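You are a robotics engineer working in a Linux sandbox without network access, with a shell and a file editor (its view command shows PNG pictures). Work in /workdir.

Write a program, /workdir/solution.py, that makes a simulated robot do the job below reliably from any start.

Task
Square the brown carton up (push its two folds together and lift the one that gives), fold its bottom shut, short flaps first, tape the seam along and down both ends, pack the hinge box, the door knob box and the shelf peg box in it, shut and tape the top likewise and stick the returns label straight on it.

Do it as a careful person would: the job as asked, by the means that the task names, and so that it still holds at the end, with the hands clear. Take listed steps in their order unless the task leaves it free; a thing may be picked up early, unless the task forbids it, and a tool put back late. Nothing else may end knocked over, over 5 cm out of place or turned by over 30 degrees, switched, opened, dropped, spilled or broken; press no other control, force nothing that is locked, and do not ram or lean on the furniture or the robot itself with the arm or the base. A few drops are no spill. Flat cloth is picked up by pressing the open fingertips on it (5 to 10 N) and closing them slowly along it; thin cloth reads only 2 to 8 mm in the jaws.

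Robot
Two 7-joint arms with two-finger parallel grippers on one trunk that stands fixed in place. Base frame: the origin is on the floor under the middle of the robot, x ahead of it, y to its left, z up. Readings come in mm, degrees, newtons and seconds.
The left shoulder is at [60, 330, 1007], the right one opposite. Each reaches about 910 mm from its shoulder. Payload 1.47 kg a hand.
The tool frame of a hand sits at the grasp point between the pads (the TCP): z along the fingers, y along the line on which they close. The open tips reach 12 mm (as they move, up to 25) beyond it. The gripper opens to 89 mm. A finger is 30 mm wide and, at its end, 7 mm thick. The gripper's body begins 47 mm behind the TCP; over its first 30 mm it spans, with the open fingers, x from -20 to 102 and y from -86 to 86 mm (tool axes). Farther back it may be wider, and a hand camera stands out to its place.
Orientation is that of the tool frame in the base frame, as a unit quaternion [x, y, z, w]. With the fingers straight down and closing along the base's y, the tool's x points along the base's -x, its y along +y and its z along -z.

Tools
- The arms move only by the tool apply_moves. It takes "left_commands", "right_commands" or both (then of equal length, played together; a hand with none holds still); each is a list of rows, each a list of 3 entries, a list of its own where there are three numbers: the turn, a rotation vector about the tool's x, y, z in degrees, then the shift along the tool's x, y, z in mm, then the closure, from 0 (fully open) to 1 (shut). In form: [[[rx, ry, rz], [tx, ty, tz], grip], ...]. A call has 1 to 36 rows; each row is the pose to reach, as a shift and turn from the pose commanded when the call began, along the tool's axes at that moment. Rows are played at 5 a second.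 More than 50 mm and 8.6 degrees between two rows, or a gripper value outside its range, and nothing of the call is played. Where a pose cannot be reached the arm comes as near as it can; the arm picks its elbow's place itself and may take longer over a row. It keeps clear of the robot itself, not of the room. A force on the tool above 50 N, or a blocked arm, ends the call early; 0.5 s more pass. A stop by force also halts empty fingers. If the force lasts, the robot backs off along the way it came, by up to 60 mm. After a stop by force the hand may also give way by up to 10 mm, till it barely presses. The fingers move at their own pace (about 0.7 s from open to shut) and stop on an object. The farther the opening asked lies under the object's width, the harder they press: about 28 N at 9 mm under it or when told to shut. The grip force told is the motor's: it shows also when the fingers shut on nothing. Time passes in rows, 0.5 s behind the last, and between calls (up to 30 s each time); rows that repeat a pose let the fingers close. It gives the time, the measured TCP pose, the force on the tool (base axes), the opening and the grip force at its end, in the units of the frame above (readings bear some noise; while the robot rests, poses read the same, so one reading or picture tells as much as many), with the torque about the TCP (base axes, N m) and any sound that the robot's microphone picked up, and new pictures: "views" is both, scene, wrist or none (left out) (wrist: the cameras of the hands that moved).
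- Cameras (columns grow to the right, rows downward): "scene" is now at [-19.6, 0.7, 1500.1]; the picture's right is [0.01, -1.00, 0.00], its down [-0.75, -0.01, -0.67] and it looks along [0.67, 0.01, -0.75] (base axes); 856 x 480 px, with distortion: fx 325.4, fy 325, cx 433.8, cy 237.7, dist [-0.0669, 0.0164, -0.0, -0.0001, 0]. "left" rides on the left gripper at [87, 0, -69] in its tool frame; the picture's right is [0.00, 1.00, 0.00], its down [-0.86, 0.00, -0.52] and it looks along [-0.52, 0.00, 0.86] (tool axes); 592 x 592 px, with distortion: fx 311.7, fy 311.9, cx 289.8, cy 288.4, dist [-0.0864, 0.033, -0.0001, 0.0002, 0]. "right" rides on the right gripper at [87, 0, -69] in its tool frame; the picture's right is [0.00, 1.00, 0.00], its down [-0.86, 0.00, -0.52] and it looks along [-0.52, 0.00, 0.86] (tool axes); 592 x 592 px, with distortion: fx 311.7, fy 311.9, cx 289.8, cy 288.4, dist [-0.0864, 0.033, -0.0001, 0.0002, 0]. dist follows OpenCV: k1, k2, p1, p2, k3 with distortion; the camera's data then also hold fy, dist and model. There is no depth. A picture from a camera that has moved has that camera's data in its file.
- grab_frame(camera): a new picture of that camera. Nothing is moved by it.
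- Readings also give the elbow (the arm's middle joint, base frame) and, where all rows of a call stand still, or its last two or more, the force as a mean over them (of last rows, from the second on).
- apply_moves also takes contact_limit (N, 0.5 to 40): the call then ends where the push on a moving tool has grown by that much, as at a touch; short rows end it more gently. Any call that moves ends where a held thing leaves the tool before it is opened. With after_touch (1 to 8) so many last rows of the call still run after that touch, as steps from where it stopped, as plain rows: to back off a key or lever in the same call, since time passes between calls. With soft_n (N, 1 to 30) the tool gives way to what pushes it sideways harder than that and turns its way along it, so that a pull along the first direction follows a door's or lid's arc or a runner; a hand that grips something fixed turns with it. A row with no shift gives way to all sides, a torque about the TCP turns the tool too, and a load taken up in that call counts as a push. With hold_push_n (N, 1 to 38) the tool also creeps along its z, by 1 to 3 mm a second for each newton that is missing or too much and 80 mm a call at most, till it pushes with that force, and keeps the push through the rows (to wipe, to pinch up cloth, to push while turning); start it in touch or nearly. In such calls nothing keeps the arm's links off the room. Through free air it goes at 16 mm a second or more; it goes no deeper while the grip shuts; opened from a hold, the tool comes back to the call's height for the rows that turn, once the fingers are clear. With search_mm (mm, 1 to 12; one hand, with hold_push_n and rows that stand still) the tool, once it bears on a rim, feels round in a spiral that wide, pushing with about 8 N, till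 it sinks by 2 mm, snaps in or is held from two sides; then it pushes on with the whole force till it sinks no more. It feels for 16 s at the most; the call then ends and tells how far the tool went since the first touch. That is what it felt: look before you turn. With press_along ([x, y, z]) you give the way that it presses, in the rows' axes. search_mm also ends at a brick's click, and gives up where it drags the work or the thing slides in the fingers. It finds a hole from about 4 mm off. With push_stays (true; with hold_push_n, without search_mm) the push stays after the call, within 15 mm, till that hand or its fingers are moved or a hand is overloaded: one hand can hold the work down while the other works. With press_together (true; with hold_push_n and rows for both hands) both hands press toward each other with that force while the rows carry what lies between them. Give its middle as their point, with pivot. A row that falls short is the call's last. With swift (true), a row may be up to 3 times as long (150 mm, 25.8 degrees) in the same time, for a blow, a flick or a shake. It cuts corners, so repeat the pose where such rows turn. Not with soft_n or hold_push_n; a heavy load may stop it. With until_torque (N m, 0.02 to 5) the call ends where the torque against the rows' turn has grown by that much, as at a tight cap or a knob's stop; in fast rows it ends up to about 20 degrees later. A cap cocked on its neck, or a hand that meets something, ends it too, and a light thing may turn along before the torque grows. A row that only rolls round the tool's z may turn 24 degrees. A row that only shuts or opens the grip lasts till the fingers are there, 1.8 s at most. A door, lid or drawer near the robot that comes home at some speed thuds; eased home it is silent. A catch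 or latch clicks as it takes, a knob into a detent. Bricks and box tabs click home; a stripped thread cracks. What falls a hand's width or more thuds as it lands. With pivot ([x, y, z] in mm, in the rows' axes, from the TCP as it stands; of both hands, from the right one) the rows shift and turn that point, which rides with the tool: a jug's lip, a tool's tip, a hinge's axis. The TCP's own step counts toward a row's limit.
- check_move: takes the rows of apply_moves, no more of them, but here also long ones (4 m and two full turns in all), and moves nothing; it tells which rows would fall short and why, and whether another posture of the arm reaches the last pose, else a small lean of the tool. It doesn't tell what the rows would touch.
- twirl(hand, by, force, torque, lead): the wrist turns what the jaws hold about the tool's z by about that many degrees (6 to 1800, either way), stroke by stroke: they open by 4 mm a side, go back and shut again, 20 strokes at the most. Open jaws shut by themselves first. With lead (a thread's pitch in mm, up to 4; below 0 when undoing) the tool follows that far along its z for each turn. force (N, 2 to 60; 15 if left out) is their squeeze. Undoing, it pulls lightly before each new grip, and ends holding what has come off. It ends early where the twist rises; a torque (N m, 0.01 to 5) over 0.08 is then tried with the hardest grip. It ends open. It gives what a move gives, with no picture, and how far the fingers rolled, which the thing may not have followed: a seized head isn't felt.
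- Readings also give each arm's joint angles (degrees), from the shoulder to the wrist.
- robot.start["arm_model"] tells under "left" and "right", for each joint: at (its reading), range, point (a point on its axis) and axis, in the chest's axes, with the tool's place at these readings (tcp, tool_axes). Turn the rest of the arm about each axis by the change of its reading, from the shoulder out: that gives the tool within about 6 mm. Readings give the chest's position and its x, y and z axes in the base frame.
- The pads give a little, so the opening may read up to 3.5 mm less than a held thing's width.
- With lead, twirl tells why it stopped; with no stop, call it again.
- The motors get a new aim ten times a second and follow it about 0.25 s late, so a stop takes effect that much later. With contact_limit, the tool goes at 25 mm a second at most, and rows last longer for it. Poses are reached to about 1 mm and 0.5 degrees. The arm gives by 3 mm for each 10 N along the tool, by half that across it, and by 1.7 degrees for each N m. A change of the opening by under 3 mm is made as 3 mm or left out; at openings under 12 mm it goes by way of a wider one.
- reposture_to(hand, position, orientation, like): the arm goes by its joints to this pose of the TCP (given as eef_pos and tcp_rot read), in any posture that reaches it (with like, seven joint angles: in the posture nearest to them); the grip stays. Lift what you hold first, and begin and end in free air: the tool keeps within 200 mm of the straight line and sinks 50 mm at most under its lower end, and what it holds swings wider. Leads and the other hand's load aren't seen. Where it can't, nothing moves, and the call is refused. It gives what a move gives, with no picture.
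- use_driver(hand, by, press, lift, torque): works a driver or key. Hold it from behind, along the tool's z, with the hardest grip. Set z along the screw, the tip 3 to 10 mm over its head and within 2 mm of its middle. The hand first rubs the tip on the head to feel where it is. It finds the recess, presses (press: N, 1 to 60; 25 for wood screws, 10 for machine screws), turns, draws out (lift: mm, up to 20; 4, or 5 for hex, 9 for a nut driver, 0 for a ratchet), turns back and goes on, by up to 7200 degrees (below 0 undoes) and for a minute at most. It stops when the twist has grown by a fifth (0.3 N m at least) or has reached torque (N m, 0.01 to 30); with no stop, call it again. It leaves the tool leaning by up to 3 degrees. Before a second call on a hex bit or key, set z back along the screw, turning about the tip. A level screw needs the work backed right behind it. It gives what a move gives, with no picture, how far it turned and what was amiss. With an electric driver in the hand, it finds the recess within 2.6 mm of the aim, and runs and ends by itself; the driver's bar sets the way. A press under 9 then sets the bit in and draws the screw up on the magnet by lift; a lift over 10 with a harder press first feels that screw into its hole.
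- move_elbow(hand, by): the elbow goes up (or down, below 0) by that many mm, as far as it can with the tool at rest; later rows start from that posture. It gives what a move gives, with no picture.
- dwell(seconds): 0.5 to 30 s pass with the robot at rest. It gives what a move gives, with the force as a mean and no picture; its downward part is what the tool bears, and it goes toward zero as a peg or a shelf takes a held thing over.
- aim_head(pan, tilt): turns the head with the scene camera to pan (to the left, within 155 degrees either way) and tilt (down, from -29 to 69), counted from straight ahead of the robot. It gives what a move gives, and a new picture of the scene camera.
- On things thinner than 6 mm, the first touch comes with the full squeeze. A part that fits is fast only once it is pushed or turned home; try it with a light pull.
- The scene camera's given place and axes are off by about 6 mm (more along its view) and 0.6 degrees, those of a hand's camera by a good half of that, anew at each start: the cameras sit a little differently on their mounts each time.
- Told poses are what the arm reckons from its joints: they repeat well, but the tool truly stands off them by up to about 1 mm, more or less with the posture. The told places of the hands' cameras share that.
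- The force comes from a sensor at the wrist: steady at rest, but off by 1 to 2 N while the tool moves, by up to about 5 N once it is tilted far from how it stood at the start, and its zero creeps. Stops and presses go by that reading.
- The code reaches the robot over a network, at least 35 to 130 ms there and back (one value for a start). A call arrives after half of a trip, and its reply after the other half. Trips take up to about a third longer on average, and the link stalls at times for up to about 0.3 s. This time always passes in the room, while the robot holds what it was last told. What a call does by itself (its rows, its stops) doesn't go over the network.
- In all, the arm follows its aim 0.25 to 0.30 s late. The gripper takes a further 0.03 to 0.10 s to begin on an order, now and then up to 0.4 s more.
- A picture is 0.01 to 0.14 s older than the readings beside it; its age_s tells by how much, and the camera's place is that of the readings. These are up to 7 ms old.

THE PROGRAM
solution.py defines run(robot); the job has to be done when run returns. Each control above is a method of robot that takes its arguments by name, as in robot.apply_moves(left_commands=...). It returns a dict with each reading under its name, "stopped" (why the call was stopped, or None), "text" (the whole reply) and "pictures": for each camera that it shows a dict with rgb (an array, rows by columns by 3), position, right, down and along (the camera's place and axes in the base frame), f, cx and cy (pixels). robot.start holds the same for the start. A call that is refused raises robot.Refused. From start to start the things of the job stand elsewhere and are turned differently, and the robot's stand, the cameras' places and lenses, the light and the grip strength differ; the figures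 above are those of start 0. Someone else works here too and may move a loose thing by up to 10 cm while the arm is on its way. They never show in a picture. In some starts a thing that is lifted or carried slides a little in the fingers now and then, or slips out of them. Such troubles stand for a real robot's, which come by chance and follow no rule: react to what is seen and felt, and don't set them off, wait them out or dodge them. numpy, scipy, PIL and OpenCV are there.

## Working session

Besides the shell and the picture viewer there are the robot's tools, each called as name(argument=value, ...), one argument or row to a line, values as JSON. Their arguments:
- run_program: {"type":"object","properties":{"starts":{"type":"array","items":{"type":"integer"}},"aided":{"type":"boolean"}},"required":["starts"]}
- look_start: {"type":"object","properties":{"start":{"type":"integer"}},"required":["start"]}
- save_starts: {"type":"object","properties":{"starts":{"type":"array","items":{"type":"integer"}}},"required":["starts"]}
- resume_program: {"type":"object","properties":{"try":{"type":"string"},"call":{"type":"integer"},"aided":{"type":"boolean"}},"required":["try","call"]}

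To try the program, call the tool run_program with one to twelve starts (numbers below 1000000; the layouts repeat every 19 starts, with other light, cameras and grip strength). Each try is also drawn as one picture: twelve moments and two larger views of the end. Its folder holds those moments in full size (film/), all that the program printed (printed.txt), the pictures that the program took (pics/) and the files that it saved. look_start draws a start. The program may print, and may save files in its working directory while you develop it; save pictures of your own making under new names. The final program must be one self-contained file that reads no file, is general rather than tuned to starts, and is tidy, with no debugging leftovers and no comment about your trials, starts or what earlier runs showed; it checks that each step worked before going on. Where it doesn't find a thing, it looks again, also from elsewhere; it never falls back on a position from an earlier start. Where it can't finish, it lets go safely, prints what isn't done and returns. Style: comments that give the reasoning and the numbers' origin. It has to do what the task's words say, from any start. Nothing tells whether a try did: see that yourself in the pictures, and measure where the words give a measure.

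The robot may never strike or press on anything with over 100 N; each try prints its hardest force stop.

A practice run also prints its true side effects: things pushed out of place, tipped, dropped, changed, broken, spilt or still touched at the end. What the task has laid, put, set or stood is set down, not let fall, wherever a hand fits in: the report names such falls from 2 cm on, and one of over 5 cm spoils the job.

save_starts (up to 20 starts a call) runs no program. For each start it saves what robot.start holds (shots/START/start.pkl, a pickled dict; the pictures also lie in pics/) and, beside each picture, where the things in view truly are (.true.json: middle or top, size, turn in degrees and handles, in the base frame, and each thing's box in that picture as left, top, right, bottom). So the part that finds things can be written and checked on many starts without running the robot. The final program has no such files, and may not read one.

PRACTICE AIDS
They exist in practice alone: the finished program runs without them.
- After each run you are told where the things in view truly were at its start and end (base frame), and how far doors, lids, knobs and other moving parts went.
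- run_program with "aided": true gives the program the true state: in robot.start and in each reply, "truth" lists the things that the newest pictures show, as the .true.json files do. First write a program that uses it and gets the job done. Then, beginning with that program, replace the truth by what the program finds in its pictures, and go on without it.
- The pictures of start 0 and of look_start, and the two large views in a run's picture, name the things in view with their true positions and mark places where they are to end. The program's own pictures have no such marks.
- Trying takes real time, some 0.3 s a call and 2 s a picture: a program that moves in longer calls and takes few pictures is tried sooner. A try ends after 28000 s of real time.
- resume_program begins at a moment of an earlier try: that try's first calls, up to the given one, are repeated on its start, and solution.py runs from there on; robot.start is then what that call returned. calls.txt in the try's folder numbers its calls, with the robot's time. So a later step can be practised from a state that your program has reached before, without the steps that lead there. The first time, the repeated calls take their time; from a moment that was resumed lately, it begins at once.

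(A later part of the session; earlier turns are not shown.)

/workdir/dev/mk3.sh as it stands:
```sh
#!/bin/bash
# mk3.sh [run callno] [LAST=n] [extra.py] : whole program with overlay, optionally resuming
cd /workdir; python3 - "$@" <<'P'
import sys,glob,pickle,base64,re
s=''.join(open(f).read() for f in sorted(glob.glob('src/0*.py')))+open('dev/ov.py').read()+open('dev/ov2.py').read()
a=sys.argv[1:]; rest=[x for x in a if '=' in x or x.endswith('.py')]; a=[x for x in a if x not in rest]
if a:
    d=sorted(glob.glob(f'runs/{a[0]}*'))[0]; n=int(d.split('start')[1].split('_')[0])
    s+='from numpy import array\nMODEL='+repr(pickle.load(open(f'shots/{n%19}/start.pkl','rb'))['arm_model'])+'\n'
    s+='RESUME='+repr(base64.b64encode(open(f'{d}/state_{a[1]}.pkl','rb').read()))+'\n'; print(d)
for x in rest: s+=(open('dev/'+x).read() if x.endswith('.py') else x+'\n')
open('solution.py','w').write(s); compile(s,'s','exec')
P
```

```bash
cd /workdir && dev/mk3.sh ALLOW=5 && cat dev/ov.py dev/ov2.py && cat dev/L
```

```text
# ================================================================ DEV OVERLAY
import sys, pickle, base64, zlib, time, traceback
np.set_printoptions(precision=1, suppress=True, linewidth=200)
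sys.stdout = open('log.txt', 'w', buffering=1)
TRACE = open('trace.txt', 'w', buffering=1)
class Spy:
    def __init__(s, robot, n=0):
        s.r = robot; s.n = n; s.start = robot.start; s.Refused = robot.Refused; s.T = {}; s.t = 0; s.keep = True; s.last = robot.start
    def __getattr__(s, name):
        f = getattr(s.r, name)
        def call(**kw):
            try: rep = f(**kw)
            except s.r.Refused as e:
                print(f'  REFUSED after #{s.n} {name}', str(e)[:200]); raise
            s.n += 1
            s.t = rep.get('time_s', s.t); s.text = rep['text'] if name != 'grab_frame' else getattr(s, 'text', '')
            if 'left_eef_pos' in rep:
                s.last = rep
                if name != 'grab_frame':
                    def tipof(h):
                        R = Rotation.from_quat(rep[f'{h}_tcp_rot']).as_matrix(); return np.array(rep[f'{h}_eef_pos']) + 25.6 * R[:, 2]
                    TRACE.write(f"#{s.n} t={s.t:.0f} {name[:3]} " + ' '.join(f"|{h[0]} {tipof(h)} F={np.array(rep[h + '_ft_force'])} w={rep[h + '_width']}" for h in HANDS if f'{h}_commands' in kw or kw.get('hand') == h or norm(np.array(rep[h + '_ft_force'])) > 4) + (' STOP' if rep.get('stopped') else '') + '\n')
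            if rep.get('stopped') and 'as much as' not in rep['stopped']: print(f'  STOP #{s.n}', rep['stopped'][:64])
            if 'heard:' in rep['text'] and set(rep['text'].partition('heard:')[2].partition('\n')[0].replace(',', ' ').split()) - {'rip', 'snap'}: print(f'  #{s.n} heard:', rep['text'].partition('heard:')[2].partition('\n')[0])
            for cam, pic in (rep.get('pictures') or {}).items():
                s.T.update({t['name']: t for t in rep.get('truth') or []})
                if s.keep:
                    cv2.imwrite(f'{s.n:04d}_{cam}.png', pic['rgb'][:, :, ::-1])
                    pickle.dump(({k: v for k, v in pic.items() if k != 'rgb'}, rep.get('truth')), open(f'{s.n:04d}_{cam}.pkl', 'wb'))
            return rep
        return call
def say(b, tag, hands=HANDS):
    print(f'  {tag} #{b.robot.n} t={b.robot.t:.0f}', *[f"|{h[0]} p={b.pose(h)[0].round()} e={b.pose(h)[0]-b.aim[h][0]} F={b.force(h)}" + (f" w={b.width(h)}" if 0.3 < b.width(h) < 88 else '') for h in hands])
def snap(b, cam): return b.robot.grab_frame(camera=cam)['pictures'][cam]
def tr(b, *names):
    for n, t in b.robot.T.items():
        if any(k in n for k in names): print('    ', n, t.get('centre'), t.get('yaw'), t.get('tilt'), t.get('foot_top_z'), t.get('now', ''))
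_cp = Body.change_posture
def _cp2(b, hand, way):
    n, q0 = b.robot.n, b.joints(hand)[0]; _cp(b, hand, way)
    st = b.burden(hand, b.joints(hand), b.aim[hand], way)[0]
    if b.robot.n > n and st > 6: print(f'  hops #{n}+{b.robot.n - n} {hand[0]}', q0.round().astype(int), '->', b.joints(hand)[0].round().astype(int), f'strain {st:.1f}')
    elif st > 6: print(f'  STRAIN #{n} {hand[0]} {st:.1f}', q0.round().astype(int))
Body.change_posture = _cp2
import io, marshal, types
def _dump(o):
    class P(pickle.Pickler):
        def persistent_id(s, x):
            if isinstance(x, type) and globals().get(x.__name__) is x: return ('g', x.__name__)
            if isinstance(x, types.FunctionType) and x.__globals__ is globals(): return ('f', marshal.dumps(x.__code__), _dump([c.cell_contents for c in x.__closure__ or ()]))
    f = io.BytesIO(); P(f).dump(o); return f.getvalue()
def _load(b):
    class U(pickle.Unpickler):
        def persistent_load(s, p):
            return globals()[p[1]] if p[0] == 'g' else types.FunctionType(marshal.loads(p[1]), globals(), closure=tuple(types.CellType(v) for v in _load(p[2])))
    return U(io.BytesIO(b)).load()
def true_carton(T, c):
    if 'brown carton' not in T: return ''
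    t = T['brown carton']; p = vec(*t['centre']); yaw = c.yaw + wrap(t['yaw'] - c.yaw, 180)
    th = [T[k]['now'] if 'back' not in k else 180 - T[k]['now'] for k in (f'brown carton {w} wall' for w in ('left', 'right', 'back')) if k in T]; th = th[0] if th else np.nan
    flipped = abs(wrap(t['yaw'] - c.yaw)) > 90; fl = ''
    if len(c.state) == 3: p = p + 75 * heading(yaw)
    elif len(c.state) > 4:
        if flipped: th = 180 - th
        p = p + 75 * heading(yaw + (90 if th != th else th)); e = 'top' if flipped else 'bottom'
        fl = [int(T[k]['now']) if k in T else '?' for k in (f'brown carton {w} {e} flap' for w in (('right', 'left') if flipped else ('left', 'right')) + ('back', 'front'))]
    return f"err {c.state[:3] - (*p[:2], yaw)} th={th:.0f} {fl} z={t['centre'][2]:.0f} tilt={t['tilt']}".replace("'", '')
_sc = Job.see_carton
def _sc2(j, *rivals, views=None):
    fresh = j.seen is not j.carton or views or rivals
    if not views and j.seen is not j.carton: j.robot.T = {}
    exp = j.carton; t0 = time.process_time()
    try: c = _sc(j, *rivals, views=views)
    finally: open(f'{j.robot.n:04d}_fit.pkl', 'wb').write(_dump((exp, rivals, j.carton, [v.picture['n'] for v in views or j.views], j.mounts)))
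    if fresh and (c.match < .55 or norm(c.place - exp.place) > 16 or abs(c.yaw - exp.yaw) > 6 or VERBOSE or (len(c.state) > 3 and np.abs(c.state[3:] - np.resize(exp.state[3:], len(c.state) - 3)).max() > 16)): print(f'  see #{j.robot.n} m={c.match:.2f} {c.state.round().astype(int)} d={norm(c.place - exp.place):.0f}/{c.yaw - exp.yaw:.0f}', true_carton(j.robot.T, c))
    return c
Job.see_carton = _sc2
_fa = Job.find_again
def _fa2(j, thing, views, taken=()):
    c = _fa(j, thing, views, taken)
    if norm(c.place - thing.place) > 6 or c.match < .4: print(f'  again #{j.robot.n} {c.colours[0]} m={c.match:.2f} {c.state} moved {norm(c.place - thing.place):.0f}')
    return c
Job.find_again = _fa2
_lk = Job.look
def _lk2(j, *cams):
    out = []
    for c in cams: out += _lk(j, c); out[-1].picture['n'] = f'{j.robot.n:04d}_{c}'
    return out
Job.look = _lk2
_cs = Job.choose_sites
def _cs2(j):
    _cs(j); print('  found', *[f'{t.state.round().astype(int)}{t.match:.2f}' for t in (j.gun, j.carton, j.label, *j.boxes.values())]); print('  sites', *[s.state.round().astype(int) for s in j.sites.values()])
Job.choose_sites = _cs2
_st = Job.steps
RESUME = None
def _st2(j):
    def wrapped(i, text, step):
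        def f():
            print(f'[{i}] #{j.robot.n}', end=' ')
            S = {k: v for k, v in vars(j).items() if k not in ('robot', 'body', 'views', 'seen')}
            if S['bench'] is not None: S['bench'] = np.c_[cv2.convexHull(S['bench'][:, :2].astype(np.float32))[:, 0]] @ np.eye(3)[:2]
            open(f'state_{j.robot.n}.pkl', 'wb').write(pickle.dumps((j.robot.n, i, _dump((S, j.body.aim, j.body.load)))))
            if i >= LAST: raise SystemExit
            try: step()
            except Trouble as e:
                print(f'  trouble #{j.robot.n}', j.body.pose(LEFT)[0].round(), j.body.pose(RIGHT)[0].round(), end=' '); 'short' in str(e) and print(j.robot.text[:300].split('time_s')[0], j.body.joints(LEFT).round(), j.body.joints(RIGHT).round()); j.robot.grab_frame(camera='scene'); TROUBLES.append(e)
                if len(TROUBLES) > ALLOW: print('TROUBLE', e); raise SystemExit
                raise
        return f
    first = 0
    if RESUME:
        j.robot.n, first, blob = pickle.loads(base64.b64decode(RESUME)); S, j.body.aim, j.body.load = _load(blob); vars(j).update(S)
    return [(t, wrapped(i, t, s)) for i, (t, s) in enumerate(_st(j))][first:]
Job.steps = _st2
_run = run; T0 = time.time(); LAST = 99; ALLOW = 0; VERBOSE = 0; TROUBLES = []
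def run(robot):
    if RESUME: robot.start['arm_model'] = MODEL
    try: _run(Spy(robot))
    except SystemExit: pass
    except Exception: traceback.print_exc(file=sys.stdout)
    print('end wall', round(time.time() - T0))
_pr = Body.press
def _pr2(b, hand, newtons, unloaded, way=-UP):
    p, n = b.aim[hand][0], b.robot.n; _pr(b, hand, newtons, unloaded, way)
    if (way[2] == 0 and not 13 < (b.aim[hand][0] - p) @ way < 27) or abs((b.aim[hand][0] - p) @ way) > 30: print(f'  press #{n}+{b.robot.n - n} {hand[0]} went {(b.aim[hand][0] - p) @ way:.1f}')
Body.press = _pr2

_sg = Job.see_grip
def _sg2(j):
    j.grip = g = _sg(j); pitch = np.degrees(np.arctan2(g[1][2, 0], g[1][0, 0])); tw = -yaw_of(g[1][:, 0])
    if abs(g[0][0] - 34) > 3 or abs(pitch - 47) > 1 or abs(tw) > 1 or VERBOSE: print(f'  grip #{j.robot.n} {g[0][::2]} pitch {pitch:.1f} twist {tw:.1f}')
    return g
Job.see_grip = _sg2
_dr = Job.drag
def _dr2(j, hand, thing, goal, over, n): print(f'  drag #{j.robot.n} {thing.colours[0]} {thing.state[:3].round()}->{goal.state[:3].round()}'); _dr(j, hand, thing, goal, over, n)
Job.drag = _dr2
_ts = Job.take_stock
def _ts2(j): _ts(j); print(f'  stock #{j.robot.n}', *[f'{t.state.round().astype(int)}{t.match:.2f}' for t in (j.gun, *j.boxes.values())])
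Job.take_stock = _ts2
_pk = Job.pack
def _pk2(j, name, along, floor):
    _pk(j, name, along, floor); T = j.robot.T
    if 'peg' in name and 'brown carton' in T:
        c = T['brown carton']; m = vec(*c['centre']) + 75 * heading(c['yaw'] - 90); yaw = wrap(c['yaw'], 180)
        print('  packed', *[f"{(vec(*T[k]['centre']) - m) @ heading(yaw):.0f}/z{T[k]['centre'][2]:.0f}/t{T[k]['tilt']}" for k in BOXES if k in T])
Job.pack = _pk2
#!/bin/bash
# L [n newest runs] [grep -v pattern]
cd /workdir; for d in $(ls -d runs/* | tail -${1:-1}); do echo "== $d"; grep -vE "${2:-hops}" $d/log.txt | sed 's/  */ /g;s/\[ /[/g' | cut -c1-${3:-200}; done
```

```bash
cd /workdir && cat src/01_core.py src/02_arm.py src/03_body.py
```

```text
"""Make up a flat carton, pack three small boxes in it, tape it shut and label it.

Lengths are in mm, angles in degrees, forces in N, places in the base frame.
A pose is (position, orientation matrix); a waypoint may add the grip's closure.
"""
import re
from contextlib import suppress

import cv2
import numpy as np
from scipy.spatial.transform import Rotation

LEFT, RIGHT = HANDS = ('left', 'right')
SIDE = {LEFT: 1, RIGHT: -1}
X, Y, UP = np.eye(3)


class Trouble(Exception):
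    """A step did not work; the text says what was seen or felt."""


class Shortfall(Trouble):
    """A hand did not get as far as it was sent."""


def require(condition, otherwise):
    if not condition:
        raise Trouble(otherwise)


# ---------------------------------------------------------------- geometry

def vec(*values):
    return np.array(values, float)


def norm(v):
    return np.linalg.norm(v, axis=-1)


def unit(v):
    return v / norm(v)[..., None]


def sin(degrees):
    return np.sin(np.radians(degrees))


def cos(degrees):
    return np.cos(np.radians(degrees))


def heading(yaw):
    return vec(cos(yaw), sin(yaw), 0)


def yaw_of(v):
    return np.degrees(np.arctan2(v[1], v[0]))


def wrap(degrees, period=360):
    return (degrees + period / 2) % period - period / 2


def at_height(p, z):
    return vec(p[0], p[1], z)


def turn(axis, degrees):
    return Rotation.from_rotvec(unit(axis) * np.radians(degrees)).as_matrix()


def rotvec(R):
    return Rotation.from_matrix(R).as_rotvec()


def angle_between(Ra, Rb):
    return np.degrees(norm(rotvec(Ra.T @ Rb)))


def frame(fingers, camera_side):
    """Tool orientation: fingers along one direction, the camera towards another."""
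    z = unit(fingers)
    x = unit(camera_side - z * (camera_side @ z))
    return np.column_stack([x, np.cross(z, x), z])


def steps_between(a, b, step, swing):
    return max(1, int(np.ceil(max(norm(b[0] - a[0]) / step, angle_between(a[1], b[1]) / swing))))


def between(a, b, count):
    """The poses that lead from a to b in so many even steps."""
    r = rotvec(a[1].T @ b[1])
    return [(a[0] + (b[0] - a[0]) * t, a[1] @ Rotation.from_rotvec(r * t).as_matrix())
            for t in np.arange(1, count + 1) / count]


def shifted(pose, by):
    return (pose[0] + by, *pose[1:])


def swung(pose, centre, axis, degrees):
    """A pose turned about an axis through a point."""
    R = turn(axis, degrees)
    return (centre + R @ (pose[0] - centre), R @ pose[1], *pose[2:])


# ---------------------------------------------------------------- the arms

class Arm:
    """Foresees an arm's joints along a path, for many postures at once.

    The robot follows rows with the least joint motion, so a damped least-squares
    step per row tells beforehand whether a path would wind a joint into its limit
    or pass a singular posture, where the wrist may swing the wrong way round.
    """
    LEVER = 300     # mm that weigh as much as one radian; about a link's length
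    STRETCH = 638   # shoulder to wrist, 10 short of the straight arm

    def __init__(self, start, hand):
        model = start['arm_model'][hand]
        chest, axes = np.array(start['chest position']), np.array(start['chest axes'])
        self.side = SIDE[hand]
        self.zero = np.array(model['at'])
        self.low, self.high = np.array(model['range']).T
        self.points = chest + np.array(model['point']) @ axes
        self.axes = unit(np.array(model['axis']) @ axes)
        self.tcp = chest + np.array(model['tcp']) @ axes
        self.tool = Rotation.from_matrix((np.array(model['tool_axes']) @ axes).T).as_matrix()
        self.shoulder = self.points[0]
        self.wrist = self.tool.T @ (self.points[5] - self.tcp)

    def within_reach(self, waypoint):
        """Leans a waypoint about the fingertips, as far as the arm's length asks; mostly not at all."""
        tip = waypoint[0] + 25 * waypoint[1][:, 2]
        for _ in range(4):
            place, R = waypoint[:2]
            span = R.T @ (self.shoulder - place)
            excess = np.hypot(norm(span[:2]) - norm(self.wrist[:2]), span[2] - self.wrist[2]) - self.STRETCH
            if excess > 0.3:        # a degree brings the wrist about 4.3 nearer
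                waypoint = swung(waypoint, tip, np.cross(R[:, 2], tip - self.shoulder), min(excess / 4.3, 12))
        return waypoint

    def forward(self, q):
        """Tool places, tool axes, Jacobians and joint places for the postures q."""
        R, t = np.tile(np.eye(3), (len(q), 1, 1)), np.zeros((len(q), 3))
        points, axes = [], []
        for point, axis, angle in zip(self.points, self.axes, np.radians(q - self.zero).T):
            points.append(R @ point + t)
            axes.append(R @ axis)
            R = R @ Rotation.from_rotvec(angle[:, None] * axis).as_matrix()
            t = points[-1] - R @ point
        points, axes, p = np.stack(points, 1), np.stack(axes, 1), R @ self.tcp + t
        J = np.concatenate([np.cross(axes, p[:, None] - points) / self.LEVER, axes], 2)
        return p, R @ self.tool, J.transpose(0, 2, 1), points

    def approach(self, q, pose, rounds, damping=1e-4):
        for _ in range(rounds):
            p, R, J, points = self.forward(q)
            error = np.hstack([(pose[0] - p) / self.LEVER, rotvec(pose[1] @ R.transpose(0, 2, 1))])
            JJ = J @ J.transpose(0, 2, 1)
            dq = J.transpose(0, 2, 1) @ np.linalg.solve(JJ + damping * np.eye(6), error[..., None])
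            dq = np.degrees(dq[..., 0])
            dq /= np.maximum(1, np.abs(dq).max(1, keepdims=True) / 20)
            q = np.clip(q + dq, self.low, self.high)
        return q, norm(error) * self.LEVER, JJ, points

    def follow(self, q, start, way):
        """The postures at the way's end, and the worst strain met on it (0 is easy)."""
        worst, way = np.zeros(len(q)), [self.within_reach(pose) for pose in way]
        for a, b in zip([start, *way], way):
            for pose in between(a, b, steps_between(a, b, 40, 8)):
                q, miss, JJ, points = self.approach(q, pose, 3)
                room = np.minimum(q - self.low, self.high - q).min(1)
                agility = np.sqrt(np.abs(np.linalg.eigvalsh(JJ)[:, 0]))
                elbow = points[:, 3] - self.shoulder
                strain = (np.maximum(0, miss - 1) * 2 + np.maximum(0, 15 - room) / 5
                          + np.maximum(0, 0.16 - agility) * 20
                          # the elbow belongs up and out, off the bench and the head
                          + np.maximum(0, 60 - elbow[:, 2]) / 40
                          + np.maximum(0, -self.side * elbow[:, 1] - np.maximum(90, elbow[:, 0])) / 30)
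                worst = np.maximum(worst, strain)
        return q, worst

    def postures(self, pose):
        """A spread of the postures that reach a pose, the upper arm not thrown backward."""
        spread = np.random.default_rng(0).uniform(-1, 1, (240, 7))
        seeds = vec(0, 30, 0, 90, 0, 20, 0) + spread * vec(70, 30, 70, 40, 110, 70, 170)
        q, miss, _, _ = self.approach(seeds, pose, 30, 2e-3)
        return q[miss < 1]


# ---------------------------------------------------------------- moving

FULL_OPENING = 88.8
# Each hand changes its posture at a porch on its own side, 160 above the standing
# carton's flaps; from there it hides nothing on the bench from the head's camera.
PORCH = {LEFT: vec(450, 150, 1130), RIGHT: vec(450, -420, 1130)}
GUN_NOSE = vec(150, 0, 150)     # in the tool's frame; only the gun is ever carried to a porch


def closure(opening):
    return 1 - opening / FULL_OPENING


def fingertips(place, R, opening=0):
    """The waypoint that puts the tips' middle at a place; they reach farther as they shut."""
    beyond = np.interp(opening, (0, 44, 67, FULL_OPENING), (25.6, 24.8, 20.5, 13))
    return place - beyond * R[:, 2], R, closure(opening)


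def camera_pose(place, target, top):
    """The tool pose that has the hand's camera look from a place at a target."""
    R = frame(target - place, top) @ turn(Y, 31.3)      # the camera's tilt on the hand
    return place - R @ vec(87, 0, -69), R


class Body:
    """The two hands, moved by waypoints in the base frame."""

    def __init__(self, robot):
        self.robot, self.reading = robot, robot.start
        self.arms = {hand: Arm(robot.start, hand) for hand in HANDS}
        self.aim = {hand: (*self.pose(hand), max(0, closure(self.width(hand)))) for hand in HANDS}
        self.load = {}      # hand -> the width of what it carries

    def pose(self, hand):
        return (np.array(self.reading[f'{hand}_eef_pos']),
                Rotation.from_quat(self.reading[f'{hand}_tcp_rot']).as_matrix())

    def tip(self, hand):
        """The middle of the shut fingers' tips."""
        place, R = self.pose(hand)
        return place + 25.6 * R[:, 2]

    def outward(self, hand, place):
        """The level direction from a shoulder to a place."""
        return unit(at_height(place - self.arms[hand].shoulder, 0))

    def roll(self, hand, pose):
        """How far the camera's side is turned from outward; the wrist's range ends near 180."""
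        return wrap(yaw_of(pose[1][:, 0]) - yaw_of(self.outward(hand, pose[0])))

    def force(self, hand):
        return np.array(self.reading[f'{hand}_ft_force'])

    def width(self, hand):
        return self.reading[f'{hand}_width']

    def joints(self, hand):
        return np.array([self.reading[f'{hand}_joint angles']])

    def settle(self, *hands):
        """Counts further moves from where the hands are, which also takes out their sag."""
        for hand in hands:
            self.aim[hand] = (*self.pose(hand), self.aim[hand][2])

    def note(self, reading):
        """Takes in a reply. Jaws that have closed on by some mm have lost their load."""
        self.reading = reading
        for hand, width in self.load.items():
            if self.width(hand) < width - 3:
                del self.load[hand]
                raise Trouble(f'the {hand} hand lost what it carried')

    def commands(self, hand, rows):
        p0, R0, _ = self.aim[hand]
        return [[np.degrees(rotvec(R0.T @ R)).tolist(), (R0.T @ (p - p0)).tolist(), float(grip)]
                for p, R, grip in rows]

    def play(self, rows, **options):
        """Plays equally many rows for each hand; tells whether they ended at a touch."""
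        while any(rows.values()):
            commands = {f'{hand}_commands': self.commands(hand, rows[hand][:36]) for hand in rows}
            self.note(self.robot.apply_moves(**commands, **options))
            self.aim.update({hand: rows[hand][:36][-1] for hand in rows})
            stop, played = self.reading['stopped'], 36
            if stop:
                self.settle(*HANDS)
                if 'as much as was asked' in stop:
                    return True
                # a flap that the fingers leave counts as a lost thing too, but does no harm
                require('left the tool' in stop, stop)
                played = int(re.search(r'row (\d+)', stop)[1])
                self.move({hand: [rows[hand][played - 1]] for hand in rows})
            for hand in rows:
                (p, R), (aimed_p, aimed_R, _) = self.pose(hand), self.aim[hand]
                # an arm gives by about 1.3 mm for each newton; more than that is a shortfall
                if (norm(p - aimed_p) > 12 + 1.3 * norm(self.force(hand))
                        or angle_between(R, aimed_R) > 10):
                    self.settle(hand)
                    raise Shortfall(f'the {hand} hand fell short of its aim')
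            rows = {hand: rows[hand][played:] for hand in rows}
        return False

    def move(self, ways, step=45, swing=8, **options):
        """Takes the hands together through their waypoints, by so much a row at most."""
        rows, now = {hand: [] for hand in ways}, dict(self.aim)
        for goals in zip(*[map(self.arms[hand].within_reach, way) for hand, way in ways.items()]):
            count = max(steps_between(now[hand], goal, step, swing) for hand, goal in zip(ways, goals))
            for hand, goal in zip(ways, goals):
                grip = goal[2] if len(goal) > 2 and hand not in self.load else now[hand][2]
                rows[hand] += [(*pose, grip) for pose in between(now[hand], goal, count)]
                now[hand] = rows[hand][-1]
        return self.play(rows, **options)

    def go(self, hand, *way, **options):
        return self.move({hand: way}, **options)

    def shift(self, by, **options):
        return self.move({hand: [shifted(self.aim[hand], by[hand])] for hand in by}, **options)

    def grip(self, opening, *hands):
        self.play({hand: [(*self.aim[hand][:2], closure(opening))] for hand in hands})

    def press(self, hand, newtons, unloaded, way=-UP):
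        """Moves a hand on till it pushes that hard, counted from its reading in free air."""
        for _ in range(20):
            lack = newtons + (self.force(hand) - unloaded) @ way
            if abs(lack) < 1.5:
                return
            self.shift({hand: np.clip(lack / 1.8, -5, 5) * way})    # about 1.8 N for each mm
        raise Trouble(f'the {hand} hand finds nothing to press on')

    def porch(self, hand, pose):
        """The porch's pose for a work pose: the tool turns with the arm, so the wrist need not."""
        swing = yaw_of(self.outward(hand, PORCH[hand])) - yaw_of(self.outward(hand, pose[0]))
        R = turn(UP, swing) @ pose[1]
        # a level hand keeps its wrist off the chest, and the gun hangs clear of the carton
        return PORCH[hand] + 100 * max(0, R[0, 2]) * X + 70 * (hand in self.load) * UP, R

    def retreat(self, hand):
        """The porch, with the tool rolled if that makes the way there easier."""
        place, R = self.porch(hand, self.aim[hand])
        return min([(place, turn(UP, roll) @ R) for roll in (0, -20, 20, -40, 40)], key=lambda pose: round(
            self.arms[hand].follow(self.joints(hand), self.aim[hand], [pose])[1][0]))

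    def travel(self, ways):
        """Brings the hands by their porches to their ways' starts, in postures fit for the rest."""
        with suppress(Shortfall):       # near the porch will do, since the posture changes next
            self.move({hand: [self.retreat(hand)] for hand in ways})
        for hand, way in ways.items():
            self.change_posture(hand, way)
        self.move({hand: [self.porch(hand, way[0]), way[0]] for hand, way in ways.items()})
        self.settle(*ways)

    def burden(self, hand, q, start, way):
        """How hard a way is in the postures q, from the porch and back; plain postures are preferred."""
        arm, risen = self.arms[hand], at_height(way[-1][0], max(way[-1][0][2], 980))
        end, strain = arm.follow(q, start, [self.porch(hand, way[0]), *way, (risen, way[-1][1])])
        back = arm.follow(end, (risen, way[-1][1]), [self.porch(hand, way[-1])])[1]
        return strain + np.minimum(back, 6) / 4 + q[:, :6] ** 2 @ (3, 1, 1, 0, 1, 0) / 200 ** 2

    def easiest(self, hand, ways):
        """Of several ways to do a thing, the one with the least strain and turning."""
        def cost(way):
            porch = self.porch(hand, way[0])
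            turning = sum(angle_between(a[1], b[1]) for a, b in zip(way, way[1:]))
            return self.burden(hand, self.arms[hand].postures(porch), porch, way).min() + turning / 180

        require(ways, f'the {hand} hand has no way to get there')
        return min(ways, key=cost)

    def change_posture(self, hand, way):
        """Goes to the way's porch by the joints, if the way is easier in another posture."""
        arm, now, pose = self.arms[hand], self.joints(hand), self.porch(hand, way[0])
        as_it_is = self.burden(hand, now, self.aim[hand], way)[0]
        if as_it_is < 0.7:
            return
        goals = arm.postures(pose)
        cost = self.burden(hand, goals, pose, way) + np.abs(goals - now).sum(1) / 1000
        for share in np.linspace(0, 1, 13):
            p, R, _, _ = arm.forward(now + share * (goals - now))
            for point in (p, p + R @ (GUN_NOSE if hand in self.load else vec(0, 0, 25))):
                # on the way it stays over the carton, before the chest and off the other arm
                cost += 10 * ((point[:, 2] < 1010) | (point[:, 0] < 230)
                              | (arm.side * (point[:, 1] + 130) < 40))
        if len(goals) and cost.min() < as_it_is - 0.15:
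            self.hop(hand, now[0], goals[cost.argmin()])

    def hop(self, hand, start, goal):
        """Leads the arm along a straight line in its joints; the robot refuses wide swings."""
        if np.abs(goal - start).max() <= 60:
            p, R, _, _ = self.arms[hand].forward(goal[None])
            try:
                self.note(self.robot.reposture_to(
                    hand=hand, position=p[0].tolist(), like=goal.tolist(),
                    orientation=Rotation.from_matrix(R[0]).as_quat().tolist()))
            except self.robot.Refused:
                require(np.abs(goal - start).max() > 10, f'the {hand} arm found no way to its posture')
            else:
                self.settle(hand)
                require(not self.reading['stopped'], self.reading['stopped'])
                return
        self.hop(hand, start, (start + goal) / 2)
        self.hop(hand, (start + goal) / 2, goal)
```

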